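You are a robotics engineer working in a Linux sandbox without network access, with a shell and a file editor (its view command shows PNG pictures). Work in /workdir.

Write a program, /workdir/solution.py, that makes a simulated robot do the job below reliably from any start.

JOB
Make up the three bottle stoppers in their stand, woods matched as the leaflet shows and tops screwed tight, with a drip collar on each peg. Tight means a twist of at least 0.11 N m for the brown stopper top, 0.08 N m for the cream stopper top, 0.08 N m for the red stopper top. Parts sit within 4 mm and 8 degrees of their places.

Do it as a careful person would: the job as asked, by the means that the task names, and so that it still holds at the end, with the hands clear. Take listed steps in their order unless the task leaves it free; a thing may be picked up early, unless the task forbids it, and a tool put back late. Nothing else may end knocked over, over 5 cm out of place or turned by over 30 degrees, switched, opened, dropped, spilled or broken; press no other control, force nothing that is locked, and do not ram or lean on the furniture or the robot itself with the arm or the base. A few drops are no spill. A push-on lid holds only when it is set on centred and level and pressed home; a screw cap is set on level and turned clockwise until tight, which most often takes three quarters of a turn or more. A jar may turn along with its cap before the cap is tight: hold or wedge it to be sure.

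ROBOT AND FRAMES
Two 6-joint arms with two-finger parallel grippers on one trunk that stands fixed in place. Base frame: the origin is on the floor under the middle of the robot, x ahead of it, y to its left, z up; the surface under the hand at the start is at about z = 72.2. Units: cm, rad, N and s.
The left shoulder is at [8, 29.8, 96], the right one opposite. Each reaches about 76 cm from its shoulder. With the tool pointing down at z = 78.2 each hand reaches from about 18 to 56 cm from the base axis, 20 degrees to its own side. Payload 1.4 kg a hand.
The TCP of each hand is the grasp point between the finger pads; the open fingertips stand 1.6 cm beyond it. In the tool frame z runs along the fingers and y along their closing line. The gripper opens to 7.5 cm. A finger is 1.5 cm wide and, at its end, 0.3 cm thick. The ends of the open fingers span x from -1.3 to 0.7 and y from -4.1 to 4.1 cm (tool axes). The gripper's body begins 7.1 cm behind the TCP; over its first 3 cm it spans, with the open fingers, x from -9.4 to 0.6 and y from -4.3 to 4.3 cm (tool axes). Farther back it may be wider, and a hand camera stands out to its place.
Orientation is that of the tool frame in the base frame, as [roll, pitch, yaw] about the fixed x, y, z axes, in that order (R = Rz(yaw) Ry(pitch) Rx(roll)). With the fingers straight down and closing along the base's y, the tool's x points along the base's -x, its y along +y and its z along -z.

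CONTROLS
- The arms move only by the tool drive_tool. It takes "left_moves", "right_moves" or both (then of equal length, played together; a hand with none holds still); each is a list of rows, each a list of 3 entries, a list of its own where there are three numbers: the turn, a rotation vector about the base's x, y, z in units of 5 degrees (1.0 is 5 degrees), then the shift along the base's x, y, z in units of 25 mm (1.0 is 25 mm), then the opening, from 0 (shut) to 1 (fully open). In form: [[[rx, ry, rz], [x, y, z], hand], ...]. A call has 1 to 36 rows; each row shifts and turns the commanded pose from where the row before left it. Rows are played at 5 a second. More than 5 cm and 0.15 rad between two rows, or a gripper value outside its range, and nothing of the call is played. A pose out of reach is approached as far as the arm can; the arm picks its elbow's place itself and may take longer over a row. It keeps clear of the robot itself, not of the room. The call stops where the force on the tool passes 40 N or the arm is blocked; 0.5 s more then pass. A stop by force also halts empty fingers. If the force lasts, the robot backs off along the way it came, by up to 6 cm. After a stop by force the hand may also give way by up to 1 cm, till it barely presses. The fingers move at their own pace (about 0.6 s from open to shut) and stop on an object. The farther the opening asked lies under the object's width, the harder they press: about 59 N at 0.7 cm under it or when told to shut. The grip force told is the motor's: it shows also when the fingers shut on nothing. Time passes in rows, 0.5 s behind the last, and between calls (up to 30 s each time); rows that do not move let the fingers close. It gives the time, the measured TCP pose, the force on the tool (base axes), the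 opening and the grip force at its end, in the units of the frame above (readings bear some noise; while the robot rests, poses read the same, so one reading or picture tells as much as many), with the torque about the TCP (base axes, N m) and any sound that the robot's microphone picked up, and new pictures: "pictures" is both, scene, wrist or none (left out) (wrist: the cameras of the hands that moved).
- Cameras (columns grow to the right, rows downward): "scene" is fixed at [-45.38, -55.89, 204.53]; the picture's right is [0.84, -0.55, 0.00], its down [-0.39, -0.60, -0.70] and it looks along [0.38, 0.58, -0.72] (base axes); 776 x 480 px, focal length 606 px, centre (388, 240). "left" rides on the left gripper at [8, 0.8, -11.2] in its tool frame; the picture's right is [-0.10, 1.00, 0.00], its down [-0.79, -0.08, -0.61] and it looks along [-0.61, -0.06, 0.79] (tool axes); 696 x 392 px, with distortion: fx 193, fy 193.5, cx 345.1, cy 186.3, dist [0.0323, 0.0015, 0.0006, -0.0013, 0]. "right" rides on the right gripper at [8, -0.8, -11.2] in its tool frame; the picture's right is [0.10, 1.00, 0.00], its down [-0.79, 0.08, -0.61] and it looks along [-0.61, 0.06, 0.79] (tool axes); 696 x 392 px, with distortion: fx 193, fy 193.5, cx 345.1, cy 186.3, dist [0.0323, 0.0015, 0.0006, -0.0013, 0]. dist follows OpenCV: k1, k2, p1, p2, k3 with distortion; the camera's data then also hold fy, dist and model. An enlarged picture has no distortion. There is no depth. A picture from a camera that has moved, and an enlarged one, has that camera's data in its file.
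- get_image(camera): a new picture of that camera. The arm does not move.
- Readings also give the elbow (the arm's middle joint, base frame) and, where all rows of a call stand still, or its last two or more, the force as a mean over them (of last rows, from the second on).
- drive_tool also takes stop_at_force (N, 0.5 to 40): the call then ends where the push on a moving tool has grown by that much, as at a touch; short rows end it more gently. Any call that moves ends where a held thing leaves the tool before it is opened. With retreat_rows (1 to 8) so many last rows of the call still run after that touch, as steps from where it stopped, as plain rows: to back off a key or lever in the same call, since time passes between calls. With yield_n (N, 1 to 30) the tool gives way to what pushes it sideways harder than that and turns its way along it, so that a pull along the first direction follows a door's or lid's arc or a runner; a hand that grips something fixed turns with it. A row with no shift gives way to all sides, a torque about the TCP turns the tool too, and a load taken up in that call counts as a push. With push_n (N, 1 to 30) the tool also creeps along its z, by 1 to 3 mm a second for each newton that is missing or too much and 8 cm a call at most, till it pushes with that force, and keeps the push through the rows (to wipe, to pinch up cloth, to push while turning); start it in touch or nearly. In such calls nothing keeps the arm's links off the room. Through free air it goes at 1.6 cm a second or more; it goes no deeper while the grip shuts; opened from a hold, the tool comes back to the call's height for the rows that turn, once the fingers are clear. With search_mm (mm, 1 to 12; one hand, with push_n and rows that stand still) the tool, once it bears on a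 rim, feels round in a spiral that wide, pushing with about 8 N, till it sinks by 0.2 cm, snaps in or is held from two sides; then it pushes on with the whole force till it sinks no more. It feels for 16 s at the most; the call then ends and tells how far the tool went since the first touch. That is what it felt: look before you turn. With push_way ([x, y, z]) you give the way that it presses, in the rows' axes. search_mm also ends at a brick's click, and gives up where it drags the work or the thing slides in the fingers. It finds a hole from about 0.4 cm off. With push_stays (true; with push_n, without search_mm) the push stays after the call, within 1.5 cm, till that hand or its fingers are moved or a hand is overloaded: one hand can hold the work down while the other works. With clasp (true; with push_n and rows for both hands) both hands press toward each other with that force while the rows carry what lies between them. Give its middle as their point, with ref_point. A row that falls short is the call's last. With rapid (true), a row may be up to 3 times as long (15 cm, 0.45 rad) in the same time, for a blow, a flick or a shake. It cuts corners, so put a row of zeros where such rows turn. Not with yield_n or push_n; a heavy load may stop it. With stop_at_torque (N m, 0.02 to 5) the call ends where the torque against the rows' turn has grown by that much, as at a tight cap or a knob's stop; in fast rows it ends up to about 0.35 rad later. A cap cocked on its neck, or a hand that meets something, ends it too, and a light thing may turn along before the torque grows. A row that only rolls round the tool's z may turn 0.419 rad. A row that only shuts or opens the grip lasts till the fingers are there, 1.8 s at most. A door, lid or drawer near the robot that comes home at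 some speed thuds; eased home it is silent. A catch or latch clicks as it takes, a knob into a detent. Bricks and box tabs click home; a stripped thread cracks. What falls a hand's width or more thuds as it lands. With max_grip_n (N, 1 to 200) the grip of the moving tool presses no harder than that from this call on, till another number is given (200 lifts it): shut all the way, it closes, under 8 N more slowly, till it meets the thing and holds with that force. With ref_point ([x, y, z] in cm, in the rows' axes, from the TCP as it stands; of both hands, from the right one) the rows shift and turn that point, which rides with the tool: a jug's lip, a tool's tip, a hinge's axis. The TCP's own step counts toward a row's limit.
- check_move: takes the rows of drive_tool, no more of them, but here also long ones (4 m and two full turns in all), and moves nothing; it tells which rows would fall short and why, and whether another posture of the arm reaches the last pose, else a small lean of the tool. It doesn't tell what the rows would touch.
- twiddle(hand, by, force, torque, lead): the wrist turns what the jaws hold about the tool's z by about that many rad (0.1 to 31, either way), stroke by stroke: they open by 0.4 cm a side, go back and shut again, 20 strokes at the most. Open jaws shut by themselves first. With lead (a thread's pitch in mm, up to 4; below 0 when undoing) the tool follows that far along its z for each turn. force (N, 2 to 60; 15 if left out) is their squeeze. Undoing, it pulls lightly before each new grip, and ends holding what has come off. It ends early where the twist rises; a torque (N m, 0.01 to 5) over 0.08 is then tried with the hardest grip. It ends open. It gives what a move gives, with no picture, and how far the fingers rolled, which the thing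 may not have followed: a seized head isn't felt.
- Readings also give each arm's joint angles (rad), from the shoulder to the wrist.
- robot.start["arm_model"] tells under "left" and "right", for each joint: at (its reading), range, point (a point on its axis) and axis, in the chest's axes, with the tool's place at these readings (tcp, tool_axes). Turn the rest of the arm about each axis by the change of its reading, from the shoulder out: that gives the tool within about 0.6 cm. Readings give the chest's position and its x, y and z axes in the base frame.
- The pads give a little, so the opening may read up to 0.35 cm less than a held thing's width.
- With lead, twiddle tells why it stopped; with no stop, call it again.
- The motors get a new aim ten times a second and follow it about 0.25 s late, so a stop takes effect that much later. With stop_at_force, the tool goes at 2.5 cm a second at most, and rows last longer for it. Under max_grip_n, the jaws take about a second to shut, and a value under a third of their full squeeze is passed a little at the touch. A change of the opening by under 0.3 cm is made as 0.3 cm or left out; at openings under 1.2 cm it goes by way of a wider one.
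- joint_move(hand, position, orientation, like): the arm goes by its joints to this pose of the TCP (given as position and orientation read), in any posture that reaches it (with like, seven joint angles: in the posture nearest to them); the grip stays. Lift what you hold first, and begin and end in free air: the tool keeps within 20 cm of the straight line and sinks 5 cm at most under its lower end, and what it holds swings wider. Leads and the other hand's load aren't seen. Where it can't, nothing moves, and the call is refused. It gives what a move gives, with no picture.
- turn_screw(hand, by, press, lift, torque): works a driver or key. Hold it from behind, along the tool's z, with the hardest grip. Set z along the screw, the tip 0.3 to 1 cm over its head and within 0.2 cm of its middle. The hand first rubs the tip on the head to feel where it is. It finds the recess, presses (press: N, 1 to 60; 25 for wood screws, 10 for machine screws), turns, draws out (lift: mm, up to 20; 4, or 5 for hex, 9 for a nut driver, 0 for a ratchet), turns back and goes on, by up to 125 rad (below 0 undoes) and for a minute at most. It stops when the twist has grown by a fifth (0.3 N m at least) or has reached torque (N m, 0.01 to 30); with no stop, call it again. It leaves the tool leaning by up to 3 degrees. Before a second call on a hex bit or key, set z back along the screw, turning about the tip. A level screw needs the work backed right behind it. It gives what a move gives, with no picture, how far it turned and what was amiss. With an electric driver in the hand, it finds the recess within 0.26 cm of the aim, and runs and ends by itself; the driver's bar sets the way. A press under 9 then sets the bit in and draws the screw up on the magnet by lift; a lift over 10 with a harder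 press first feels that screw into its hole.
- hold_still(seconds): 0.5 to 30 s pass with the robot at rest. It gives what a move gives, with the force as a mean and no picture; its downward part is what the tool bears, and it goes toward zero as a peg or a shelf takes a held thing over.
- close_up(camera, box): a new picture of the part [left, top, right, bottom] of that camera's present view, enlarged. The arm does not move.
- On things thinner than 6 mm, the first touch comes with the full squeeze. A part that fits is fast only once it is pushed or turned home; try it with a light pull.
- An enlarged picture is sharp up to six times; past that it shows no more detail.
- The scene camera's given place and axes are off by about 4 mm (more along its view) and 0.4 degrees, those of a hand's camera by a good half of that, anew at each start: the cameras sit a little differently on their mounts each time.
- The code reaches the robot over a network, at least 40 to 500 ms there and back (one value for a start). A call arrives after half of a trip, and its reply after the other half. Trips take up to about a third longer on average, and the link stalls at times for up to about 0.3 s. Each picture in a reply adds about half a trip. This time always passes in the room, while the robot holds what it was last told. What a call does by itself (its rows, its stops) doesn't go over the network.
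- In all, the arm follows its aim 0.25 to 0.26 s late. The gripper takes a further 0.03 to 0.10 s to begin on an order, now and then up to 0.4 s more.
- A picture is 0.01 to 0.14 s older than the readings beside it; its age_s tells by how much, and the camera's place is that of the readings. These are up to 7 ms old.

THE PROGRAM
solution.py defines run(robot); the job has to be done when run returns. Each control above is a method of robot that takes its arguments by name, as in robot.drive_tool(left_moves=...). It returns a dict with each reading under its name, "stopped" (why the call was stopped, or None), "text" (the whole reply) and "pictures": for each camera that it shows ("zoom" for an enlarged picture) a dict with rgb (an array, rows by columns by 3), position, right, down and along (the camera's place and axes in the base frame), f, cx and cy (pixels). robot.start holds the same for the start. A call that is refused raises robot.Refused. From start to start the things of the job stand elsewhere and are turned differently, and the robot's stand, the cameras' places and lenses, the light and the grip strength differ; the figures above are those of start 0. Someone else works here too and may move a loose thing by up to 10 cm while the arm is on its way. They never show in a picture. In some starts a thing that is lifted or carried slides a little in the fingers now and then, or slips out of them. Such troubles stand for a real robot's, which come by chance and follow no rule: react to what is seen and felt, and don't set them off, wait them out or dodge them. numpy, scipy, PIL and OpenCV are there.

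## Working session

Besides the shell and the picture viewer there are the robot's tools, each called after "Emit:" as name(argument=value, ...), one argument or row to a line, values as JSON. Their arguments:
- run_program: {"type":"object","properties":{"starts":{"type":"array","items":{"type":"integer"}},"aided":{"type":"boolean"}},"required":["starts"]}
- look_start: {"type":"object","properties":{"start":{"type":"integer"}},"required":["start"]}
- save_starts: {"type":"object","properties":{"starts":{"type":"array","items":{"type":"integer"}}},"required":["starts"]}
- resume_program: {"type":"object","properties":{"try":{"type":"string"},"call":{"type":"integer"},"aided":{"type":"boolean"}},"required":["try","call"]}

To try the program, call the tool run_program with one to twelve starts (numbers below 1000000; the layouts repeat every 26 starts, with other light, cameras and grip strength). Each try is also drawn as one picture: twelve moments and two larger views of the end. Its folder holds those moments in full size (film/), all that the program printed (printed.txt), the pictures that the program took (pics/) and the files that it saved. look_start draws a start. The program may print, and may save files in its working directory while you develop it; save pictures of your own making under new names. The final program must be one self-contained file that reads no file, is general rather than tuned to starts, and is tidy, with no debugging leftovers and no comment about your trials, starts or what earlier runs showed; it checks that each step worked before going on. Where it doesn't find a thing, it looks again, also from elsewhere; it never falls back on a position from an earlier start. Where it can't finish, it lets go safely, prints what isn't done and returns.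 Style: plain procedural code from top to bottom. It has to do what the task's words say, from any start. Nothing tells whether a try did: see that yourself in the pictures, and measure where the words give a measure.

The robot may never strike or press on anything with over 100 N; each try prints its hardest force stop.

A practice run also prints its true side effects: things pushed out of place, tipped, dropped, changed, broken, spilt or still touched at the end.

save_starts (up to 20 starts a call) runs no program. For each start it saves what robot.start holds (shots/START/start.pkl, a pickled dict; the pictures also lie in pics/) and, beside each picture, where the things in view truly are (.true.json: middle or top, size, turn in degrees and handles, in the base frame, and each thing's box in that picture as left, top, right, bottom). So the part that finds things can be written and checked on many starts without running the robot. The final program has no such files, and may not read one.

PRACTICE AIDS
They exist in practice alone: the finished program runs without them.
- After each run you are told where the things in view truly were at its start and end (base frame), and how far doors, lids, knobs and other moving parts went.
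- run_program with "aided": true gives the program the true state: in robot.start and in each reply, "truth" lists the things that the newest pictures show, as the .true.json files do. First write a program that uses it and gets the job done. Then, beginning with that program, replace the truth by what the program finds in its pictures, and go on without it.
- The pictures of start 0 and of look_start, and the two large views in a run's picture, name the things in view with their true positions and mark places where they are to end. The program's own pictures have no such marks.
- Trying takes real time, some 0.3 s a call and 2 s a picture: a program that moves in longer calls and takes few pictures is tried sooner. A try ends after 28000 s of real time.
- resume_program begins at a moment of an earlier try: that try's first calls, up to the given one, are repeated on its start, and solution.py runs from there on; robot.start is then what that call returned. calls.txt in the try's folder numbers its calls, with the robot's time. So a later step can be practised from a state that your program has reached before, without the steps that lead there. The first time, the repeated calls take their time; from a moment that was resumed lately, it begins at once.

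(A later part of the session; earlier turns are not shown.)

Emit:
run_program(
  starts=[196,197,198,199,200,201,202,203,204,205,206,207],
)

```text
start 196: the program ran to its end; ended at 1604 s after 1022 calls; force stops 0; side effects: none; picture: runs/055_start196/film.png
truly, at the start (base frame, cm): steel stopper cone middle [49.0, 28.0, 77.3], turned 70.0 degrees; cream spacer ring middle [49.1, 22.6, 74.2], turned -108.0 degrees; steel stopper cone middle [36.6, 30.8, 77.3], turned -114.0 degrees; red spacer ring middle [58.1, 23.5, 74.2], turned -80.0 degrees; steel stopper cone middle [40.8, 20.5, 77.3], turned 32.0 degrees; brown spacer ring middle [34.8, 18.8, 74.2], turned 121.0 degrees; wide drip collar middle [36.1, -28.9, 74.4], turned 27.0 degrees; wide drip collar middle [32.0, -18.0, 74.4], turned -91.0 degrees; brown stopper top middle [66.5, -1.5, 73.9], turned -8.0 degrees; cream stopper top middle [51.0, -31.0, 75.1], turned -132.0 degrees; red stopper top middle [52.6, -39.0, 75.2], turned 66.0 degrees; stopper parts board middle [47.5, -6.0, 74.8], turned -90.0 degrees; walnut stopper stand middle [53.5, -6.0, 76.7], turned -90.0 degrees
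truly, at the end (base frame, cm): steel stopper cone middle [53.5, -6.0, 77.7], turned 34.0 degrees; cream spacer ring middle [53.4, -0.2, 79.8], turned -109.0 degrees; steel stopper cone middle [53.5, -0.2, 77.7], turned -33.0 degrees; red spacer ring middle [53.5, -6.0, 79.8], turned 0.0 degrees; steel stopper cone middle [53.4, -11.8, 77.7], turned 106.0 degrees; brown spacer ring middle [53.5, -11.8, 79.8], turned 10.0 degrees; wide drip collar middle [53.4, -16.9, 78.6], turned -13.0 degrees; wide drip collar middle [53.5, 4.9, 78.6], turned -91.0 degrees; brown stopper top middle [53.5, -0.2, 82.8], turned -11.0 degrees; cream stopper top middle [53.5, -6.0, 83.0], turned 139.0 degrees; red stopper top middle [53.4, -11.8, 82.4], turned 27.0 degrees; plywood offcut middle [-14.8, 60.0, 74.9], turned 3.0 degrees
Trying again: the left arm was stopped: stopped in row 1 (left hand): the held thing left the tool; the commanded pose is now the measured one.
The steel cone slipped out of the fingers.
Trying again: the left arm was stopped: stopped in row 4 (left hand): the held thing left the tool; the commanded pose is now the measured one.
The steel cone slipped out of the fingers.
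All three stoppers are made up and tight, and both collars are on their pegs.

start 197: the program ran to its end; ended at 1740 s after 1138 calls; force stops 0; side effects: none; picture: runs/055_start197/film.png
truly, at the start (base frame, cm): steel stopper cone middle [34.0, 34.5, 77.3], turned 107.0 degrees; cream spacer ring middle [42.5, 32.9, 74.2], turned -116.0 degrees; steel stopper cone middle [64.1, 33.7, 76.1], turned 15.0 degrees; red spacer ring middle [35.7, 29.6, 74.2], turned -2.0 degrees; steel stopper cone middle [60.8, 24.0, 77.3], turned 34.0 degrees; brown spacer ring middle [38.8, 42.2, 74.2], turned -170.0 degrees; wide drip collar middle [31.6, -19.3, 74.4], turned -70.0 degrees; wide drip collar middle [60.9, -28.3, 74.4], turned -173.0 degrees; brown stopper top middle [37.6, -7.9, 75.1], turned 173.0 degrees; cream stopper top middle [55.3, -21.9, 75.1], turned 173.0 degrees; red stopper top middle [44.7, 10.8, 75.2], turned -109.0 degrees; stopper parts board middle [47.5, 4.0, 74.8], turned -90.0 degrees; walnut stopper stand middle [53.5, 4.0, 76.7], turned -90.0 degrees
truly, at the end (base frame, cm): steel stopper cone middle [53.6, 3.9, 77.7], turned 35.0 degrees; red spacer ring middle [53.7, 3.9, 79.8], turned 50.0 degrees; steel stopper cone middle [53.6, -1.8, 77.7], turned 72.0 degrees; brown spacer ring middle [53.6, -1.8, 79.8], turned -5.0 degrees; wide drip collar middle [53.6, -6.9, 78.6], turned -89.0 degrees; wide drip collar middle [53.7, 14.8, 78.6], turned -122.0 degrees; brown stopper top middle [53.6, 9.7, 82.8], turned 166.0 degrees; cream stopper top middle [53.6, 3.9, 83.0], turned 129.0 degrees; red stopper top middle [53.6, -1.8, 82.4], turned -98.0 degrees
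Taking hold of the cone again: the fingers did not close on the cone.
Taking hold of the cone again: the fingers did not close on the cone.
Taking hold of the cone again: the fingers did not close on the cone.
Taking hold of the cone again: the fingers did not close on the cone.
Trying again: the loose brown stopper could not be tightened.
All three stoppers are made up and tight, and both collars are on their pegs.

start 198: the program ran to its end; ended at 1383 s after 879 calls; force stops 0; side effects: none; picture: runs/055_start198/film.png
truly, at the start (base frame, cm): steel stopper cone middle [46.9, 33.3, 77.3], turned 75.0 degrees; cream spacer ring middle [29.9, 30.8, 74.2], turned -173.0 degrees; steel stopper cone middle [52.5, 30.5, 77.3], turned -154.0 degrees; red spacer ring middle [52.2, 39.4, 74.2], turned 95.0 degrees; steel stopper cone middle [28.9, 42.9, 77.3], turned -56.0 degrees; brown spacer ring middle [31.7, 37.7, 74.2], turned -176.0 degrees; wide drip collar middle [32.5, -16.0, 74.4], turned -170.0 degrees; wide drip collar middle [56.1, -19.5, 74.4], turned -139.0 degrees; brown stopper top middle [30.8, -33.0, 75.1], turned 85.0 degrees; cream stopper top middle [29.7, -3.3, 75.1], turned 83.0 degrees; red stopper top middle [30.7, 8.9, 75.2], turned -32.0 degrees; stopper parts board middle [42.5, 4.0, 74.8], turned -90.0 degrees; walnut stopper stand middle [48.5, 4.0, 76.7], turned -90.0 degrees
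truly, at the end (base frame, cm): steel stopper cone middle [48.5, 4.0, 77.7], turned 25.0 degrees; cream spacer ring middle [48.3, 9.8, 79.8], turned 168.0 degrees; steel stopper cone middle [48.4, -1.8, 77.7], turned -65.0 degrees; red spacer ring middle [48.5, 4.0, 79.8], turned 59.0 degrees; steel stopper cone middle [48.4, 9.8, 77.7], turned 56.0 degrees; brown spacer ring middle [48.5, -1.8, 79.8], turned -159.0 degrees; wide drip collar middle [48.4, -6.9, 78.6], turned 69.0 degrees; wide drip collar middle [48.5, 14.9, 78.6], turned -107.0 degrees; brown stopper top middle [48.4, 9.8, 82.8], turned -167.0 degrees; cream stopper top middle [48.5, 4.0, 83.0], turned -68.0 degrees; red stopper top middle [48.4, -1.8, 82.4], turned -24.0 degrees
Trying again: the red collar is not where it was.
All three stoppers are made up and tight, and both collars are on their pegs.

start 199: the program ran to its end; ended at 1201 s after 830 calls; force stops 0; side effects: none; picture: runs/055_start199/film.png
truly, at the start (base frame, cm): steel stopper cone middle [55.1, 31.3, 77.3], turned -92.0 degrees; cream spacer ring middle [64.3, 23.0, 73.8], turned -60.0 degrees; steel stopper cone middle [35.6, 42.7, 77.3], turned -170.0 degrees; red spacer ring middle [42.8, 30.0, 74.2], turned 81.0 degrees; steel stopper cone middle [67.5, 32.2, 73.4], turned -86.0 degrees; brown spacer ring middle [54.5, 40.8, 74.2], turned -49.0 degrees; wide drip collar middle [30.6, -15.2, 74.1], turned 18.0 degrees; wide drip collar middle [55.1, -33.6, 74.4], turned 70.0 degrees; brown stopper top middle [33.8, -4.1, 75.1], turned -89.0 degrees; cream stopper top middle [54.3, -19.7, 75.1], turned -145.0 degrees; red stopper top middle [39.9, -35.7, 75.2], turned 41.0 degrees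; stopper parts board middle [47.5, 4.0, 74.8], turned -90.0 degrees; walnut stopper stand middle [53.5, 4.0, 76.7], turned -90.0 degrees
truly, at the end (base frame, cm): steel stopper cone middle [53.5, 4.0, 77.7], turned 101.0 degrees; cream spacer ring middle [53.4, 10.0, 79.8], turned 29.0 degrees; steel stopper cone middle [53.5, -1.7, 77.7], turned -78.0 degrees; red spacer ring middle [53.5, 4.0, 79.8], turned -124.0 degrees; brown spacer ring middle [53.5, -1.6, 79.8], turned 102.0 degrees; wide drip collar middle [53.4, -6.8, 78.6], turned -45.0 degrees; wide drip collar middle [53.4, 14.9, 78.6], turned 140.0 degrees; brown stopper top middle [53.4, 9.9, 82.8], turned -162.0 degrees; cream stopper top middle [53.5, 4.0, 83.0], turned 138.0 degrees; red stopper top middle [53.5, -1.7, 82.4], turned 42.0 degrees
All three stoppers are made up and tight, and both collars are on their pegs.

start 200: the program ran to its end; ended at 1435 s after 902 calls; force stops 0; side effects: none; picture: runs/055_start200/film.png
truly, at the start (base frame, cm): steel stopper cone middle [58.0, 30.3, 77.3], turned 140.0 degrees; cream spacer ring middle [29.6, 38.7, 74.2], turned 16.0 degrees; steel stopper cone middle [49.7, 21.0, 75.5], turned -129.0 degrees; red spacer ring middle [47.2, 38.1, 74.2], turned -166.0 degrees; steel stopper cone middle [57.6, 38.7, 74.6], turned 27.0 degrees; brown spacer ring middle [49.4, 32.6, 74.2], turned -9.0 degrees; wide drip collar middle [56.8, -4.5, 74.4], turned -5.0 degrees; wide drip collar middle [37.5, -32.8, 74.4], turned 21.0 degrees; brown stopper top middle [53.1, -16.6, 75.1], turned -117.0 degrees; cream stopper top middle [30.0, 4.1, 75.1], turned -119.0 degrees; red stopper top middle [36.3, -0.5, 75.2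], turned -30.0 degrees
truly, at the end (base frame, cm): steel stopper cone middle [48.4, -2.0, 77.7], turned 103.0 degrees; red spacer ring middle [48.5, 3.9, 79.8], turned -69.0 degrees; steel stopper cone middle [48.4, 3.8, 77.7], turned 144.0 degrees; brown spacer ring middle [48.4, -1.9, 79.8], turned -176.0 degrees; wide drip collar middle [48.3, -7.1, 78.6], turned 72.0 degrees; wide drip collar middle [48.5, 14.8, 78.6], turned 111.0 degrees; brown stopper top middle [48.5, 9.6, 82.8], turned -115.0 degrees; cream stopper top middle [48.4, 3.8, 83.0], turned -166.0 degrees; red stopper top middle [48.4, -2.0, 82.4], turned -32.0 degrees
Trying again: the fingers did not close on the red ring.
All three stoppers are made up and tight, and both collars are on their pegs.

start 201: the program ran to its end; ended at 1300 s after 882 calls; force stops 0; side effects: none; picture: runs/055_start201/film.png
truly, at the start (base frame, cm): steel stopper cone middle [34.0, 37.0, 77.3], turned 159.0 degrees; cream spacer ring middle [47.4, 35.8, 74.2], turned 1.0 degrees; steel stopper cone middle [35.9, 21.6, 77.3], turned 59.0 degrees; red spacer ring middle [54.7, 36.2, 74.2], turned 89.0 degrees; steel stopper cone middle [56.7, 25.6, 77.3], turned -59.0 degrees; brown spacer ring middle [65.3, 22.9, 73.7], turned -81.0 degrees; wide drip collar middle [40.3, -40.2, 74.4], turned -46.0 degrees; wide drip collar middle [64.4, -23.2, 74.1], turned 155.0 degrees; brown stopper top middle [53.2, -26.5, 75.1], turned 99.0 degrees; cream stopper top middle [60.9, -16.4, 75.1], turned 100.0 degrees; red stopper top middle [44.2, -29.3, 75.2], turned -57.0 degrees
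truly, at the end (base frame, cm): steel stopper cone middle [53.5, -6.9, 77.7], turned 122.0 degrees; cream spacer ring middle [53.4, 4.8, 79.8], turned 69.0 degrees; steel stopper cone middle [53.4, -1.0, 77.7], turned 28.0 degrees; red spacer ring middle [53.4, -1.0, 79.8], turned 78.0 degrees; steel stopper cone middle [53.4, 4.7, 77.7], turned -104.0 degrees; brown spacer ring middle [53.5, -7.0, 79.8], turned -156.0 degrees; wide drip collar middle [53.3, 9.8, 78.6], turned -86.0 degrees; wide drip collar middle [53.5, -11.9, 78.6], turned -151.0 degrees; brown stopper top middle [53.4, 4.7, 82.8], turned 179.0 degrees; cream stopper top middle [53.4, -1.0, 83.0], turned -164.0 degrees; red stopper top middle [53.5, -6.9, 82.4], turned -31.0 degrees; plywood offcut middle [-14.8, 65.0, 74.9], turned 3.0 degrees
Trying again: the red top is not where it was.
All three stoppers are made up and tight, and both collars are on their pegs.

start 202: the program ran to its end; ended at 1287 s after 840 calls; force stops 0; side effects: none; picture: runs/055_start202/film.png
truly, at the start (base frame, cm): steel stopper cone middle [32.7, 46.1, 77.3], turned 58.0 degrees; cream spacer ring middle [43.1, 37.3, 74.2], turned -35.0 degrees; steel stopper cone middle [28.0, 38.8, 77.3], turned -166.0 degrees; red spacer ring middle [49.3, 36.6, 74.2], turned 146.0 degrees; steel stopper cone middle [43.5, 47.9, 77.3], turned -147.0 degrees; brown spacer ring middle [57.8, 35.5, 74.2], turned -111.0 degrees; wide drip collar middle [49.3, -21.0, 74.4], turned -97.0 degrees; wide drip collar middle [37.3, -14.5, 74.4], turned 28.0 degrees; brown stopper top middle [53.3, -11.9, 75.1], turned 25.0 degrees; cream stopper top middle [63.6, 2.3, 73.8], turned 157.0 degrees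; red stopper top middle [57.8, -4.6, 75.2], turned 16.0 degrees; stopper parts board middle [42.5, 9.0, 74.8], turned -90.0 degrees; walnut stopper stand middle [48.5, 9.0, 76.7], turned -90.0 degrees
truly, at the end (base frame, cm): steel stopper cone middle [48.5, 3.2, 77.7], turned -161.0 degrees; cream spacer ring middle [48.6, 14.9, 79.8], turned -152.0 degrees; steel stopper cone middle [48.5, 9.1, 77.7], turned 11.0 degrees; red spacer ring middle [48.4, 9.0, 79.8], turned -173.0 degrees; steel stopper cone middle [48.6, 14.9, 77.7], turned -124.0 degrees; brown spacer ring middle [48.6, 3.2, 79.8], turned 57.0 degrees; wide drip collar middle [48.4, 20.0, 78.6], turned -139.0 degrees; wide drip collar middle [48.5, -1.8, 78.6], turned 88.0 degrees; brown stopper top middle [48.6, 14.9, 82.8], turned 2.0 degrees; cream stopper top middle [48.5, 9.1, 83.0], turned 80.0 degrees; red stopper top middle [48.5, 3.2, 82.4], turned 15.0 degrees
All three stoppers are made up and tight, and both collars are on their pegs.

start 203: the program ran to its end; ended at 1168 s after 811 calls; force stops 0; side effects: none; picture: runs/055_start203/film.png
truly, at the start (base frame, cm): steel stopper cone middle [36.2, 21.6, 77.3], turned -142.0 degrees; cream spacer ring middle [29.4, 8.8, 74.2], turned 53.0 degrees; steel stopper cone middle [30.2, 18.8, 77.3], turned -169.0 degrees; red spacer ring middle [57.7, 19.2, 74.2], turned -107.0 degrees; steel stopper cone middle [49.0, 15.0, 77.3], turned 57.0 degrees; brown spacer ring middle [45.9, 22.7, 74.2], turned -102.0 degrees; wide drip collar middle [32.5, -50.5, 74.4], turned -145.0 degrees; wide drip collar middle [27.1, -34.5, 74.4], turned -86.0 degrees; brown stopper top middle [32.1, -19.5,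 75.1], turned -11.0 degrees; cream stopper top middle [33.8, -37.7, 75.1], turned -151.0 degrees; red stopper top middle [55.9, -37.3, 75.2], turned 43.0 degrees; walnut stopper stand middle [48.5, -11.0, 76.7], turned -90.0 degrees; stopper parts board middle [42.5, -11.0, 74.8], turned -90.0 degrees
truly, at the end (base frame, cm): steel stopper cone middle [48.5, -11.2, 77.7], turned -180.0 degrees; cream spacer ring middle [48.5, -5.3, 79.8], turned 88.0 degrees; steel stopper cone middle [48.5, -5.3, 77.7], turned -95.0 degrees; red spacer ring middle [48.5, -11.1, 79.8], turned -3.0 degrees; steel stopper cone middle [48.4, -16.9, 77.7], turned 99.0 degrees; brown spacer ring middle [48.4, -16.9, 79.8], turned 103.0 degrees; wide drip collar middle [48.4, -0.3, 78.6], turned 158.0 degrees; wide drip collar middle [48.4, -22.0, 78.6], turned -86.0 degrees; brown stopper top middle [48.5, -5.3, 82.8], turned -165.0 degrees; cream stopper top middle [48.5, -11.2, 83.0], turned 136.0 degrees; red stopper top middle [48.4, -16.9, 82.4], turned 82.0 degrees
All three stoppers are made up and tight, and both collars are on their pegs.

start 204: the program ran to its end; ended at 1245 s after 852 calls; force stops 0; side effects: none; picture: runs/055_start204/film.png
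truly, at the start (base frame, cm): steel stopper cone middle [32.3, 28.9, 77.3], turned 25.0 degrees; cream spacer ring middle [47.3, 39.0, 74.2], turned 23.0 degrees; steel stopper cone middle [48.1, 29.9, 77.3], turned -177.0 degrees; red spacer ring middle [36.2, 38.3, 74.2], turned -90.0 degrees; steel stopper cone middle [48.1, 23.1, 77.3], turned -95.0 degrees; brown spacer ring middle [39.5, 31.8, 74.2], turned -123.0 degrees; wide drip collar middle [38.7, -32.9, 74.4], turned -148.0 degrees; wide drip collar middle [41.9, 3.3, 74.4], turned -125.0 degrees; brown stopper top middle [45.6, -19.2, 75.1], turned 54.0 degrees; cream stopper top middle [34.1, -2.8, 75.1], turned -38.0 degrees; red stopper top middle [72.3, -20.8, 73.9], turned -96.0 degrees; stopper parts board middle [47.5, 4.0, 74.8], turned -90.0 degrees; walnut stopper stand middle [53.5, 4.0, 76.7], turned -90.0 degrees
truly, at the end (base frame, cm): steel stopper cone middle [53.5, -1.8, 77.7], turned -11.0 degrees; cream spacer ring middle [53.5, 9.8, 79.8], turned -139.0 degrees; steel stopper cone middle [53.5, 9.8, 77.7], turned -100.0 degrees; red spacer ring middle [53.5, 4.0, 79.8], turned -147.0 degrees; steel stopper cone middle [53.5, 4.0, 77.7], turned -170.0 degrees; brown spacer ring middle [53.5, -1.8, 79.8], turned 56.0 degrees; wide drip collar middle [53.4, 14.9, 78.6], turned 132.0 degrees; wide drip collar middle [53.5, -6.8, 78.6], turned -64.0 degrees; brown stopper top middle [53.5, 9.8, 82.8], turned -67.0 degrees; cream stopper top middle [53.5, 4.0, 83.0], turned 174.0 degrees; red stopper top middle [53.5, -1.8, 82.4], turned 156.0 degrees
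All three stoppers are made up and tight, and both collars are on their pegs.

start 205: the program ran to its end; ended at 1355 s after 877 calls; force stops 0; side effects: none; picture: runs/055_start205/film.png
truly, at the start (base frame, cm): steel stopper cone middle [62.6, 27.8, 77.3], turned 176.0 degrees; cream spacer ring middle [42.7, 42.6, 74.2], turned -67.0 degrees; steel stopper cone middle [32.7, 31.6, 77.3], turned 102.0 degrees; red spacer ring middle [47.6, 32.5, 74.2], turned 75.0 degrees; steel stopper cone middle [55.1, 32.0, 77.3], turned 26.0 degrees; brown spacer ring middle [39.2, 31.7, 74.2], turned -45.0 degrees; wide drip collar middle [32.0, 5.3, 74.4], turned 90.0 degrees; wide drip collar middle [63.2, -25.2, 74.4], turned -160.0 degrees; brown stopper top middle [41.6, 4.8, 75.1], turned 118.0 degrees; cream stopper top middle [51.6, -35.0, 75.1], turned -133.0 degrees; red stopper top middle [43.1, -37.9, 74.2], turned -178.0 degrees
truly, at the end (base frame, cm): steel stopper cone middle [53.6, 9.8, 77.7], turned -169.0 degrees; cream spacer ring middle [53.5, 9.8, 79.8], turned 41.0 degrees; steel stopper cone middle [53.6, -1.8, 77.7], turned 148.0 degrees; red spacer ring middle [53.6, 4.0, 79.8], turned 38.0 degrees; steel stopper cone middle [53.6, 4.0, 77.7], turned -25.0 degrees; brown spacer ring middle [53.6, -1.7, 79.8], turned -86.0 degrees; wide drip collar middle [53.6, -6.9, 78.6], turned 30.0 degrees; wide drip collar middle [53.5, 14.9, 78.6], turned 39.0 degrees; brown stopper top middle [53.6, 9.8, 82.8], turned -153.0 degrees; cream stopper top middle [53.6, 4.0, 83.0], turned -55.0 degrees; red stopper top middle [53.6, -1.8, 82.4], turned -105.0 degrees
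Trying again: the red collar is not where it was.
All three stoppers are made up and tight, and both collars are on their pegs.

start 206: the program ran to its end; ended at 1076 s after 806 calls; force stops 0; side effects: none; picture: runs/055_start206/film.png
truly, at the start (base frame, cm): steel stopper cone middle [43.5, 37.9, 77.3], turned 75.0 degrees; cream spacer ring middle [50.8, 27.6, 74.2], turned 18.0 degrees; steel stopper cone middle [40.7, 25.5, 77.3], turned -47.0 degrees; red spacer ring middle [29.1, 34.6, 74.2], turned -93.0 degrees; steel stopper cone middle [61.6, 28.1, 73.4], turned 98.0 degrees; brown spacer ring middle [34.4, 34.8, 74.2], turned -149.0 degrees; wide drip collar middle [59.2, -24.7, 74.2], turned 107.0 degrees; wide drip collar middle [30.7, -31.7, 74.4], turned 105.0 degrees; brown stopper top middle [35.6, -49.5, 73.9], turned 106.0 degrees; cream stopper top middle [51.8, -34.5, 75.1], turned -147.0 degrees; red stopper top middle [38.9, -32.2, 75.2], turned 87.0 degrees; stopper parts board middle [42.5, -1.0, 74.8], turned -90.0 degrees; walnut stopper stand middle [48.5, -1.0, 76.7], turned -90.0 degrees
truly, at the end (base frame, cm): steel stopper cone middle [48.4, -6.9, 77.7], turned -142.0 degrees; cream spacer ring middle [48.4, 4.7, 79.8], turned -178.0 degrees; steel stopper cone middle [48.5, -1.1, 77.7], turned 36.0 degrees; red spacer ring middle [48.6, -1.1, 79.8], turned -99.0 degrees; steel stopper cone middle [48.4, 4.7, 77.7], turned -124.0 degrees; brown spacer ring middle [48.5, -6.9, 79.8], turned -59.0 degrees; wide drip collar middle [48.4, 9.8, 78.6], turned 87.0 degrees; wide drip collar middle [48.4, -11.9, 78.6], turned -64.0 degrees; brown stopper top middle [48.4, 4.7, 82.8], turned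 118.0 degrees; cream stopper top middle [48.5, -1.1, 83.0], turned -141.0 degrees; red stopper top middle [48.4, -6.9, 82.4], turned 109.0 degrees
All three stoppers are made up and tight, and both collars are on their pegs.

start 207: the program ran to its end; ended at 1369 s after 952 calls; force stops 0; side effects: none; picture: runs/055_start207/film.png
truly, at the start (base frame, cm): steel stopper cone middle [53.0, 30.3, 77.3], turned 102.0 degrees; cream spacer ring middle [69.3, 20.6, 73.8], turned -73.0 degrees; steel stopper cone middle [40.0, 36.5, 77.3], turned 11.0 degrees; red spacer ring middle [51.7, 35.2, 74.2], turned -154.0 degrees; steel stopper cone middle [63.5, 24.4, 77.3], turned 140.0 degrees; brown spacer ring middle [43.5, 27.5, 74.2], turned -10.0 degrees; wide drip collar middle [58.5, -32.8, 74.4], turned -69.0 degrees; wide drip collar middle [47.0, -40.9, 74.4], turned 80.0 degrees; brown stopper top middle [47.3, -26.0, 75.1], turned -123.0 degrees; cream stopper top middle [72.0, -12.5, 73.8], turned 14.0 degrees; red stopper top middle [39.4, -11.4, 75.2], turned -170.0 degrees
truly, at the end (base frame, cm): steel stopper cone middle [58.4, -1.1, 77.7], turned 56.0 degrees; cream spacer ring middle [58.5, 4.7, 79.8], turned -42.0 degrees; steel stopper cone middle [58.4, -6.9, 77.7], turned -56.0 degrees; red spacer ring middle [58.3, -1.1, 79.8], turned 23.0 degrees; steel stopper cone middle [58.4, 4.7, 77.7], turned -169.0 degrees; brown spacer ring middle [58.5, -6.9, 79.8], turned -104.0 degrees; wide drip collar middle [58.4, 9.9, 78.6], turned -118.0 degrees; wide drip collar middle [58.3, -11.9, 78.6], turned -162.0 degrees; brown stopper top middle [58.4, 4.7, 82.8], turned 168.0 degrees; cream stopper top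 middle [58.4, -1.1, 83.0], turned 89.0 degrees; red stopper top middle [58.4, -6.9, 82.4], turned 136.0 degrees; plywood offcut middle [-9.8, 65.0, 74.9], turned 3.0 degrees
Trying again: the cream top is not where it was.
All three stoppers are made up and tight, and both collars are on their pegs.
```

```bash
cd /workdir; grep -il "leant\|thud\|crack\|blocked" runs/055_*/calls.txt; grep -i "leant\|thud\|crack\|blocked" runs/055_*/calls.txt | cut -c1-260 | head -20; head -3 runs/055_start197/calls.txt | cut -c1-300; cat src/h_screwing.py
```

```text
1 3.7 s drive_tool
2 5.3 s drive_tool
3 6.7 s hold_still
# ---------------------------------------------------------------- screwing a top on

# How far up the cone the turning hand has its TCP, how far it rolls either way (rad), and the thread's pitch.
CHUCK = 3.05
SWEEP = 1.5
PITCH = 0.15
# The width of the cone's flange, and the openings that clear a cone and a top.
FLANGE = 2.48
CLEAR_OF_CONE = 4.5
CLEAR_OF_TOP = 4.8
# Where a top's waist has to lie, in tool axes, so that a twist does not work it out of the fingers.
DEEP = np.array([-0.2, 0.0, 0.7])
# The twist (N m) that the arms have to feel; it leaves a margin over what the job asks for.
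TIGHT = 0.18


def start_thread(hand, entry):
    """Turns the held top clockwise on its stud as far as the hand can go, pressing lightly."""
    arm = arms[hand]
    foot = foot_of_held(hand)
    tool = shifted(tool_pose(hand), (entry - foot) * (1, 1, 0))
    centre = np.r_[entry[:2], foot[2]]
    poses = compose((centre, about_z(-np.radians(np.arange(0, 121, 5)))), shifted(tool, -centre))
    free = np.isfinite(pose_costs(hand, poses, arm['width'], [])[0])
    free[STROKE // 5:] &= joint_room(rough_joints(hand, poses))[STROKE // 5:] > 0.1
    count = max(np.r_[free, False].argmin(), 8)
    drive(hand, [pressing(hand, pose, centre, -3 * UP) for pose in zip(poses[0][:count], poses[1][:count])], 0.7)
    dev_log('stroke', 5 * (count - 1), foot_of_held(hand) - entry)  #dev
    drive(hand, [reach(hand, (poses[0][count - 1], poses[1][count - 1]))[1]], rests=0)


def regrip(hand, pose):
    """Takes the held top anew, deep between the pads, while something else bears it at a pose."""
    arm = arms[hand]
    shape = arm['held']['shape']
    grip(hand, CLEAR_OF_TOP)
    steer(hand, DEEP, waist(shape, pose), (0, 0))
    grip(hand, 0, GRIP)
    dev_log('REGRIP', waist(shape, arm['hold']), '->', waist(shape, compose(inverse(tool_pose(hand)), pose)), arm['width'])  #dev
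    if arm['width'] < EMPTY:
        raise Trouble(f"the fingers did not close on the {title(arm['held'])}")
    arm['hold'] = centred(shape, compose(inverse(tool_pose(hand)), pose))


def cone_came_along(hand, place):
    """Looks whether the cone and ring hang on the lifted top; if so, they are one loose stopper from then on."""
    arm = arms[hand]
    top, below = arm['held'], stack_at(place)
    shape = f"loose {top['wood']} stopper"
    hold = compose(arm['hold'], (-TOP_HEIGHTS[shape][1] * UP, np.eye(3)))
    view = look(hand)
    zoom = enlarge(view, 'cone', shifted(seat_pose('cone', place), 3 * UP))
    shares = []
    for pose in (compose(view['tool'], hold), seat_pose('cone', place)):
        things = [('cone', pose), ('ring', compose(pose, ((SEATED['ring'] - SEATED['cone']) * UP, np.eye(3)))),
                  (top['shape'], compose(view['tool'], arm['hold']))]
        shares.append([fit_part(*thing, [unmasked(zoom)], pose_doubt(0.1, 0.03), (0.25, 0.2, 0.15, 0.1),
                                [other for other in things if other is not thing])[1] for thing in things[:2]])
    dev_log('LIFTED?', np.array(shares).ravel(), dev_miss(dict(shape='cone'), compose(view['tool'], hold)))  #dev
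    dev_shot('lifted', zoom, [('cone', compose(view['tool'], hold))])  #dev
    if sum(shares[0]) < sum(shares[1]):
        return False
    stopper = dict(shape=shape, wood=top['wood'], pose=None, place=None, sure=True)
    world['parts'] = [part for part in world['parts'] if not among(part, below + [top])] + [stopper]
    arm.update(held=stopper, hold=hold)
    return True


def screw_on(hand, place):
    """Starts the held top on its stud till the cone hangs on it."""
    arm = arms[hand]
    for _ in range(4):
        start_thread(hand, insert(hand, place))
        if np.linalg.norm(waist(arm['held']['shape'], arm['hold']) - DEEP) > 0.6:
            regrip(hand, compose(tool_pose(hand), arm['hold']))
        drive(hand, [reach(hand, shifted(tool_pose(hand), HOVER * UP))[1]], 0.25, rests=0)
        if cone_came_along(hand, place):
            return
    raise Trouble(f"the {title(arm['held'])} does not take on its thread")


def choose_meeting(holder):
    """Poses in mid air for both hands, such that the one at the cone can roll far either way."""
    turner = OTHER[holder]
    places = np.array(list(itertools.product(range(32, 45, 4), range(-10, 11, 4), (100, 105, 110), range(-100, -39, 10),
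                                             range(60, 101, 10))), float)
    readings = places[:, :3] * (1, SIDE[turner], 1), tool_axes(places[:, 3] * SIDE[turner], places[:, 4])
    grasps = compose(correction(turner, arms[turner]['q']), readings)
    rolled = [rough_joints(turner, (grasps[0], grasps[1] @ about_z(angle))) for angle in np.linspace(-SWEEP, SWEEP, 9)]
    room = np.min([joint_room(q) for q in rolled], 0)
    cones = grasps[0][:, None] - CHUCK * grasps[1][:, None, :, 2], grasps[1][:, None]
    holds = holding_poses(arms[holder]['hold'], cones)
    merit = np.minimum(room[:, None], 1.5 * joint_room(rough_joints(holder, holds)))
    merit += 0.1 * np.min([np.minimum(q - JOINT_LOW, JOINT_HIGH - q)[:, :5].min(1) for q in rolled], 0)[:, None]
    i, j = np.unravel_index(np.nan_to_num(merit, nan=-1).argmax(), merit.shape)
    dev_log('meeting', places[i], room[i], merit[i, j])  #dev
    return (holds[0][i, j], holds[1][i, j]), (grasps[0][i], grasps[1][i])


def chuck_pose(pose, axes, back=0.0):
    """The tool pose, near to these axes, that takes a stopper by its cone from the tip."""
    axis = pose[1][:, 2]
    return pose[0] + (CHUCK - back) * axis, swing(axes[:, 2], axis) @ axes


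def reach_for_cone(turner, stopper, axes):
    """Slips the open fingers over the cone that the other hand holds out, looking twice; tells the grasp."""
    views = []
    for back in (2.0, 0.0):
        views.append(enlarge(look(turner), stopper['shape'], stopper['pose']))
        strays = itertools.product((0, -0.6, 0.6), (0, -0.6, 0.6), [0]) if back else [(0, 0, 0)]
        fits = [fit_part(stopper['shape'], shifted(stopper['pose'], axes @ stray), views, pose_doubt(0.2, 0.02))
                for stray in strays]
        pose, share, _ = max(fits, key=lambda fit: fit[1])
        dev_log('  seen', share, _, difference(stopper['pose'], pose), dev_miss(stopper, pose))  #dev
        dev_shot('meet', views[-1], [(stopper['shape'], pose)])  #dev
        if share > 0.3:
            stopper['pose'] = pose
        move(turner, chuck_pose(stopper['pose'], axes, back))
    return chuck_pose(stopper['pose'], axes)


def roll_hand(hand, grasp, start, end, pace=1.0, **options):
    """Rolls the hand about the axis of a grasp."""
    angles = np.linspace(start, end, int(abs(end - start) / 0.1) + 2)[1:]
    return drive(hand, [reach(hand, (grasp[0], grasp[1] @ about_z(angle)))[1] for angle in angles], pace, **options)


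def take_flange(turner, grasp, angle, force):
    """Shuts the fingers on the cone's flange, anew if they meet the ring or the taper; tells the grasp and reply."""
    for _ in range(4):
        reply, width = grip(turner, 0, force), arms[turner]['width']
        if abs(width - FLANGE) < 0.35:
            return grasp, reply
        dev_log('  FLANGE?', width, (tool_pose(turner)[0] - grasp[0]) @ tool_pose(turner)[1])  #dev
        if not EMPTY < width < CLEAR_OF_CONE - 0.5:
            break
        grip(turner, CLEAR_OF_CONE)
        grasp = shifted(grasp, math.copysign(0.35, FLANGE - width) * grasp[1][:, 2])
        roll_hand(turner, grasp, angle, angle, 0.4, rests=0)
    raise Trouble('the fingers did not close on the cone')


def screw_in(turner, grasp):
    """Turns the cone stroke by stroke till the fingers have twice slipped on it under a firm twist."""
    holder, arm, axis = OTHER[turner], arms[turner], grasp[1][:, 2]
    angle, firm, unloaded = 0.0, 0, None
    for stroke in range(14):
        start = 0.0 if firm else -SWEEP
        roll_hand(turner, grasp, angle, start, 2.0, rests=0, rapid=True)
        if stroke == 0:
            grasp = shifted(grasp, (grasp[0] - tool_pose(turner)[0]) @ axis * axis)
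            roll_hand(turner, grasp, start, start, 0.4, rests=0)
        (grasp, reply), angle = take_flange(turner, grasp, start, GRIP if stroke < 10 else FULL_GRIP), start
        if unloaded is None:
            unloaded = np.array(reply[holder + '_ft_torque'])
        for end in [0.7] if firm else np.linspace(start, SWEEP, 4)[1:]:
            reply, angle = roll_hand(turner, grasp, angle, end, rests=0), end
            torques = reply[holder + '_ft_torque'] - unloaded - reply[turner + '_ft_torque']
            twist = torques @ arm['reading'][1][:, 2] / 2
            dev_log('  twist', stroke, twist, np.array([reply[holder + '_ft_torque'] - unloaded, reply[turner + '_ft_torque']]) @ arm['reading'][1][:, 2], 'w', arm['width'], arms[holder]['width'], (tool_pose(turner)[0] - grasp[0]) @ tool_pose(turner)[1]) if end > 0.6 or twist > 0.1 else None  #dev
            if twist > TIGHT:
                break
        grip(turner, CLEAR_OF_CONE)
        firm = firm + 1 if twist > TIGHT else 0
        if firm == 2:
            return
        if stroke < 6:
            grasp = shifted(grasp, PITCH * SWEEP / math.pi * axis)
    raise Trouble('the top does not get tight')


def take_back(holder, stopper):
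    """Takes the top again if it has left the holding hand while the other hand has the cone."""
    turner, shape = OTHER[holder], stopper['shape']
    grip(holder, 0)
    if arms[turner]['opening'] == 0 and arms[holder]['width'] < EMPTY < arms[turner]['width']:
        grip(holder, CLEAR_OF_TOP)
        pose = compose(tool_pose(turner), (-CHUCK * UP, np.eye(3)))
        zoom = unmasked(enlarge(look(holder), shape, pose))
        seen, share, _ = fit_round_about(shape, pose, [zoom], pose_doubt(0.3, 0.03))
        dev_log('TAKE BACK', share, difference(pose, seen), dev_miss(stopper, seen))  #dev
        dev_shot('back', zoom, [(shape, seen)])  #dev
        regrip(holder, seen if share > 0.3 else pose)


def meet_and_screw(turner, stopper, axes):
    """Takes hold of the cone, screws it in and draws back; tells whether the stopper got tight."""
    arms[turner]['opening'] = CLEAR_OF_CONE
    travel(turner, chuck_pose(stopper['pose'], axes, 8))
    try:
        screw_in(turner, reach_for_cone(turner, stopper, axes))
        return True
    except Trouble as trouble:
        print(f'Taking hold of the cone again: {trouble}.')
        dev_log('MEET TROUBLE', trouble, arms[turner]['width'])  #dev
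        dev_shot('mishap', photograph(OTHER[turner]), [])  #dev
        take_back(OTHER[turner], stopper)
        return False
    finally:
        grip(turner, CLEAR_OF_CONE)
        move(turner, compose(tool_pose(turner), (-9 * UP, np.eye(3))), 0.8)


def tighten(holder):
    """Holds a loose stopper out by its top while the other hand screws the cone in."""
    turner, arm = OTHER[holder], arms[holder]
    stopper, loose = arm['held'], arm['held']['shape']
    holding, grasp = choose_meeting(holder)
    grip(holder, 0)
    travel(holder, holding)
    dev_log('MEET', holder, dev_turn(holding), joint_room(arm['q']))  #dev
    for _ in range(4):
        grip(holder, 0)
        if arm['width'] < EMPTY:
            raise Trouble(f'the {title(stopper)} has left the hand')
        check_hold(holder, look(holder), 0.2)
        stopper['pose'] = compose(tool_pose(holder), arm['hold'])
        if meet_and_screw(turner, stopper, grasp[1]):
            break
    else:
        raise Trouble(f'the {title(stopper)} could not be tightened')
    stopper['shape'] = loose.replace('loose', 'tight')
    arm['hold'] = compose(arm['hold'], ((TOP_HEIGHTS[loose][1] - TOP_HEIGHTS[stopper['shape']][1]) * UP, np.eye(3)))
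    park(turner)
    stopper['pose'] = None
    check_hold(holder, look(holder), 0.15)
```

View /workdir/runs/055_start197/film.png

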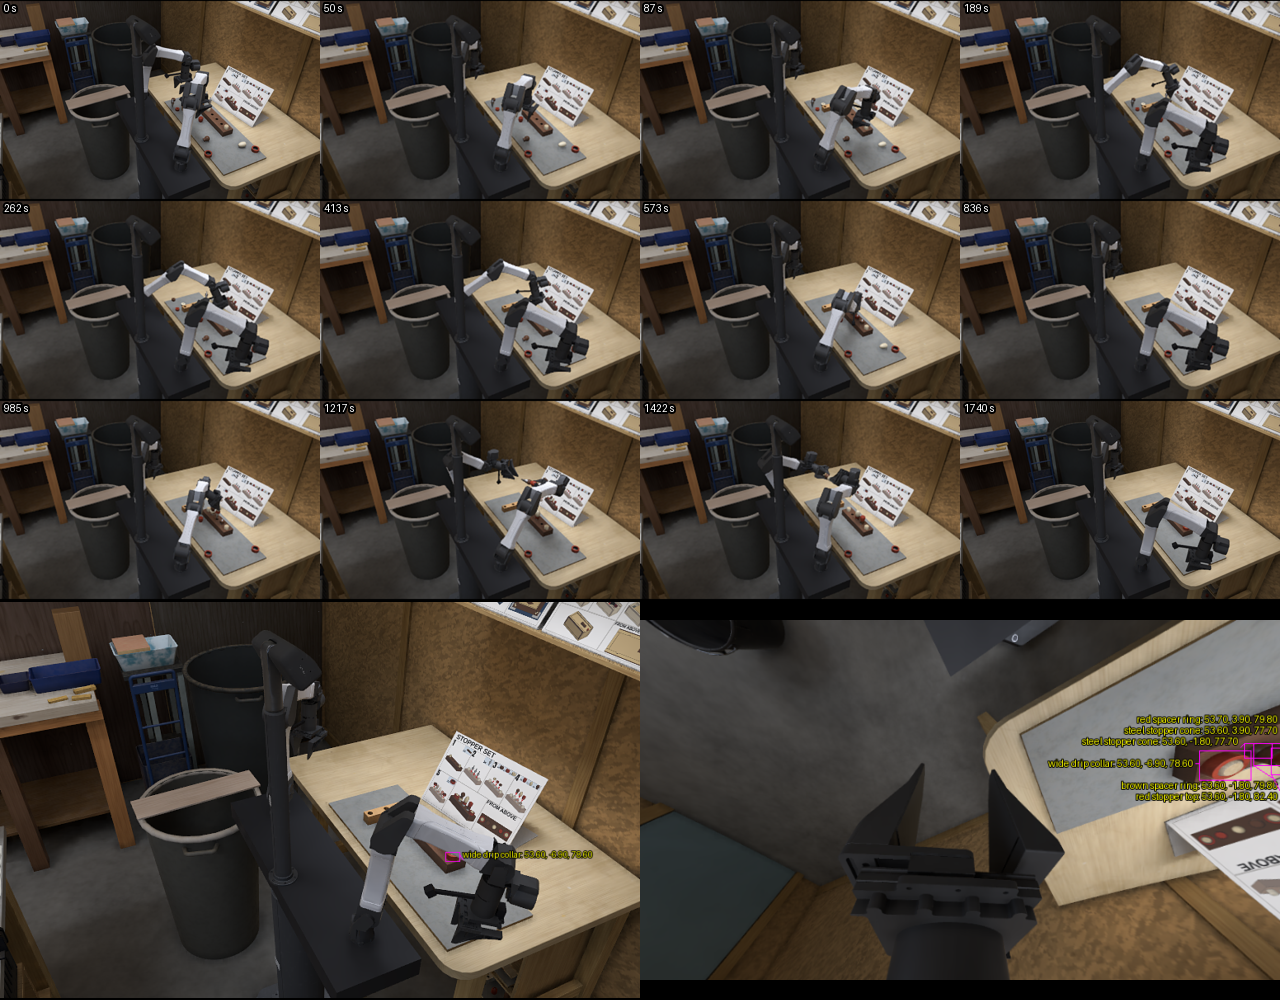

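```bash
cd /workdir && d=runs/055_start197; ls $d/pics/*.png | sed 's/.*\///' | tr '\n' ' ' | tail -c 1500; echo; awk '$2>1280 && $2<1620' $d/calls.txt | grep -n "get_image\|close_up" | awk '{printf "%s@%s ", $1,$2}' | sed 's/[0-9]*://g' | head -c 1500; cat mont.py
```

```text
zoom.png 524_left.png 525_zoom.png 528_left.png 529_zoom.png 539_right.png 540_zoom.png 543_left.png 545_zoom.png 548_left.png 549_zoom.png 560_right.png 561_zoom.png 564_right.png 565_zoom.png 566_zoom.png 572_left.png 575_left.png 578_left.png 582_right.png 583_zoom.png 584_zoom.png 587_right.png 588_zoom.png 589_zoom.png 603_right.png 604_zoom.png 608_left.png 611_left.png 614_left.png 619_right.png 620_zoom.png 623_right.png 624_zoom.png 631_right.png 632_zoom.png 642_right.png 643_zoom.png 647_right.png 648_zoom.png 655_right.png 656_zoom.png 659_right.png 660_zoom.png 661_zoom.png 664_right.png 665_zoom.png 666_zoom.png 686_right.png 688_zoom.png 689_zoom.png 707_right.png 708_zoom.png 709_zoom.png 727_right.png 728_zoom.png 734_right.png 735_zoom.png 738_left.png 739_zoom.png 742_left.png 743_zoom.png 792_right.png 793_zoom.png 796_right.png 797_zoom.png 798_zoom.png 801_right.png 802_zoom.png 803_zoom.png 811_right.png 812_zoom.png 815_right.png 816_zoom.png 823_right.png 824_zoom.png 827_right.png 828_zoom.png 829_zoom.png 833_right.png 834_zoom.png 835_zoom.png 854_right.png 855_zoom.png 856_zoom.png 874_right.png 875_zoom.png 880_right.png 881_zoom.png 885_left.png 886_zoom.png 889_left.png 890_zoom.png 942_right.png 943_zoom.png 946_right.png 947_zoom.png 948_zoom.png 951_right.png 952_zoom.png 953_zoom.png 963_right.png 964_zoom.png 968_left.png 969_zoom.png 976_left.png 977_zoom.png 982_left.png 983_zoom.png 986_right.png 987_zoom.png 990_right.png 991_zoom.png 
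885@1330.2 886@1330.6 889@1336.6 890@1337.2 891@1338.1 894@1340.9 895@1341.6 896@1342.5 905@1353.4 906@1354.0 910@1365.6 911@1366.2 918@1375.0 919@1375.6 924@1384.8 925@1385.3 928@1392.3 929@1392.8 932@1396.6 933@1397.1 986@1509.2 987@1509.7 990@1516.1 991@1516.8 992@1517.7 995@1520.5 996@1521.1 997@1522.0 1005@1531.6 1006@1532.2 1010@1553.6 1011@1554.0 1018@1562.8 1019@1563.4 1029@1581.5 1030@1582.0 1034@1594.6 1035@1595.1 1042@1604.3 1043@1604.9 1046@1610.1 1047@1610.7 1048@1611.7 1051@1614.5 1052@1615.1 1053@1616.1 import sys,cv2,glob,numpy as np
# mont.py dir cols scale names...
d=sys.argv[1]; cols=int(sys.argv[2]); sc=float(sys.argv[3])
ims=[]
for n in sys.argv[4:]:
    for f in sorted(glob.glob(f'{d}/{n}*.[pj][np]g')):
        im=cv2.resize(cv2.imread(f),(int(696*sc),int(392*sc)),interpolation=cv2.INTER_AREA); cv2.putText(im,f.split('/')[-1][:-4],(3,12),0,0.45,(255,0,255)); ims.append(im)
while len(ims)%cols: ims.append(ims[0]*0)
cv2.imwrite('/workdir/v/m.png',np.vstack([np.hstack(ims[i:i+cols]) for i in range(0,len(ims),cols)]))
```

```bash
cd /workdir && d=runs/055_start197; ls $d/pics/*.png | sed 's/.*\///' | sort -n | awk -F_ '$1>=990' | tr '\n' ' '; echo; awk '$1>=880 && $1<=1140' $d/calls.txt | grep "get_image\|close_up" | awk '{printf "%s@%s ", $1,$2}'; python mont.py $d/pics 4 0.5 1005_ 1006_ 1010_ 1011_ 1018_ 1019_ 102 103 104
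```

```text
990_right.png 991_zoom.png 1046_left.png 1047_zoom.png 1050_left.png 1051_zoom.png 1052_zoom.png 1055_left.png 1056_zoom.png 1057_zoom.png 1065_left.png 1066_zoom.png 1070_right.png 1071_zoom.png 1078_right.png 1079_zoom.png 1090_right.png 1091_zoom.png 1095_left.png 1096_zoom.png 1103_left.png 1104_zoom.png 1107_left.png 1108_zoom.png 1109_zoom.png 1112_left.png 1113_zoom.png 1114_zoom.png 1122_left.png 1123_zoom.png 1127_right.png 1128_zoom.png 1135_right.png 1136_zoom.png 1139_right.png 1140_zoom.png 1141_zoom.png 1144_right.png 1145_zoom.png 1146_zoom.png 1155_right.png 1156_zoom.png 1161_left.png 1164_left.png 1167_left.png 1170_left.png 1171_zoom.png 1172_zoom.png 1175_left.png 1176_zoom.png 1177_zoom.png 1180_left.png 1181_zoom.png 1182_zoom.png 1183_zoom.png 1188_right.png 1189_zoom.png 1192_right.png 1193_zoom.png 1194_zoom.png 1197_right.png 1198_zoom.png 1199_zoom.png 
885@1330.2 886@1330.6 889@1336.6 890@1337.2 891@1338.1 894@1340.9 895@1341.6 896@1342.5 905@1353.4 906@1354.0 910@1365.6 911@1366.2 918@1375.0 919@1375.6 924@1384.8 925@1385.3 928@1392.3 929@1392.8 932@1396.6 933@1397.1 986@1509.2 987@1509.7 990@1516.1 991@1516.8 992@1517.7 995@1520.5 996@1521.1 997@1522.0 1005@1531.6 1006@1532.2 1010@1553.6 1011@1554.0 1018@1562.8 1019@1563.4 1029@1581.5 1030@1582.0 1034@1594.6 1035@1595.1 1042@1604.3 1043@1604.9 1046@1610.1 1047@1610.7 1048@1611.7 1051@1614.5 1052@1615.1 1053@1616.1 1061@1625.4 1062@1626.0 1066@1637.8 1067@1638.3 1074@1646.9 1075@1647.5 1078@1652.7 1079@1653.2 1080@1654.1 1083@1656.8 1084@1657.5 1085@1658.3 1093@1667.9 1094@1668.5 1099@1680.9 1102@1684.8 1105@1690.1 1108@1693.7 1109@1694.3 1110@1694.7 1113@1698.6 1114@1699.1 1115@1699.6 1118@1707.1 1119@1707.6 1120@1708.1 1121@1708.6 1126@1722.4 1127@1723.6 1130@1728.0 1131@1728.6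 1132@1729.1 1135@1733.2 1136@1733.8 1137@1734.2 
```

```bash
cd /workdir && d=runs/055_start197; ls $d/pics/*.png | sed 's/.*\///' | sort -n | awk -F_ '$1>=400 && $1<540' | tr '\n' ' '; python mont.py $d/pics 4 0.5 1171_ 1177_ 1182_ 1189_ 1193_ 1194_ 1198_ 1199_
```

```text
419_right.png 420_zoom.png 421_zoom.png 442_right.png 443_zoom.png 444_zoom.png 462_right.png 463_zoom.png 464_zoom.png 474_right.png 475_zoom.png 480_right.png 481_zoom.png 484_left.png 485_zoom.png 489_left.png 490_zoom.png 500_right.png 501_zoom.png 504_left.png 505_zoom.png 508_left.png 509_zoom.png 520_right.png 521_zoom.png 524_left.png 525_zoom.png 528_left.png 529_zoom.png 539_right.png 
```

View /workdir/v/m.png

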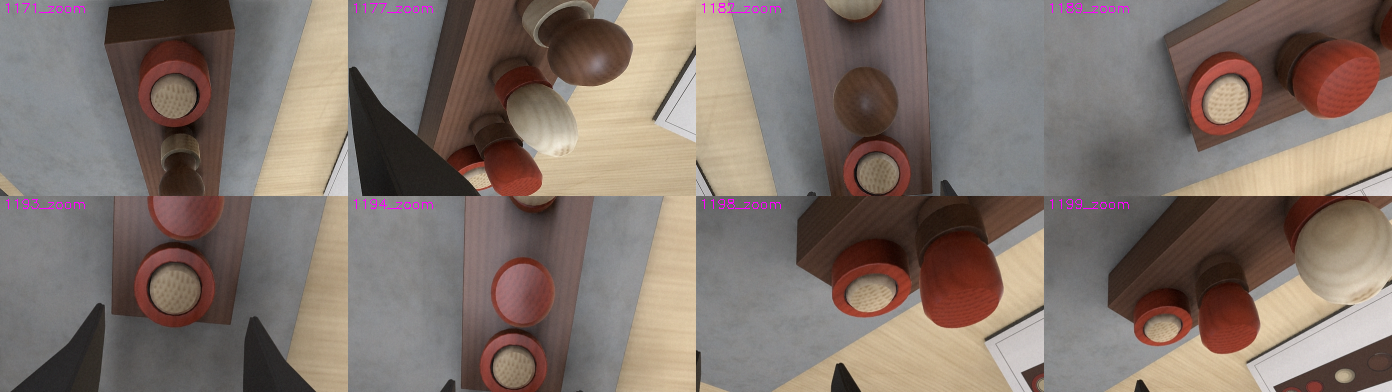

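```bash
cd /workdir && d=runs/055_start197; python mont.py $d/pics 4 0.5 463_ 464_ 475_ 481_ 484_ 485_ 489_ 490_ 501_ 505_ 508_ 509_ 521_ 525_ 528_ 529_ 540_ 545_ 548_ 549_; awk '$1>=440 && $1<=500' $d/calls.txt | awk '{printf "%s@%s:%s ", $1,$2,substr($4,1,5)}'
```

```text
440@634.1:hold_ 441@634.3:get_i 442@634.8:close 443@637.0:drive 444@638.3:hold_ 445@638.7:get_i 446@639.2:close 447@640.6:drive 448@642.8:drive 449@643.8:drive 450@646.0:drive 451@647.1:drive 452@648.4:drive 453@649.8:drive 454@650.8:drive 455@652.3:hold_ 456@652.6:get_i 457@653.1:close 458@656.9:drive 459@658.2:hold_ 460@658.5:get_i 461@659.0:close 462@661.4:drive 463@662.7:hold_ 464@663.0:get_i 465@663.5:close 466@665.0:drive 467@667.1:drive 468@668.1:drive 469@670.5:drive 470@671.5:drive 471@672.7:drive 472@674.1:drive 473@675.1:drive 474@676.4:hold_ 475@676.7:get_i 476@677.2:close 477@681.0:drive 478@682.4:hold_ 479@682.6:get_i 480@683.2:close 481@685.7:drive 482@687.0:hold_ 483@687.2:get_i 484@687.8:close 485@689.2:drive 486@691.2:drive 487@692.2:drive 488@694.4:drive 489@695.4:drive 490@696.9:drive 491@698.3:drive 492@699.4:drive 493@700.7:hold_ 494@701.0:get_i 495@701.5:close 496@705.4:drive 497@706.7:hold_ 498@707.0:get_i 499@707.6:close 500@709.8:drive 
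```

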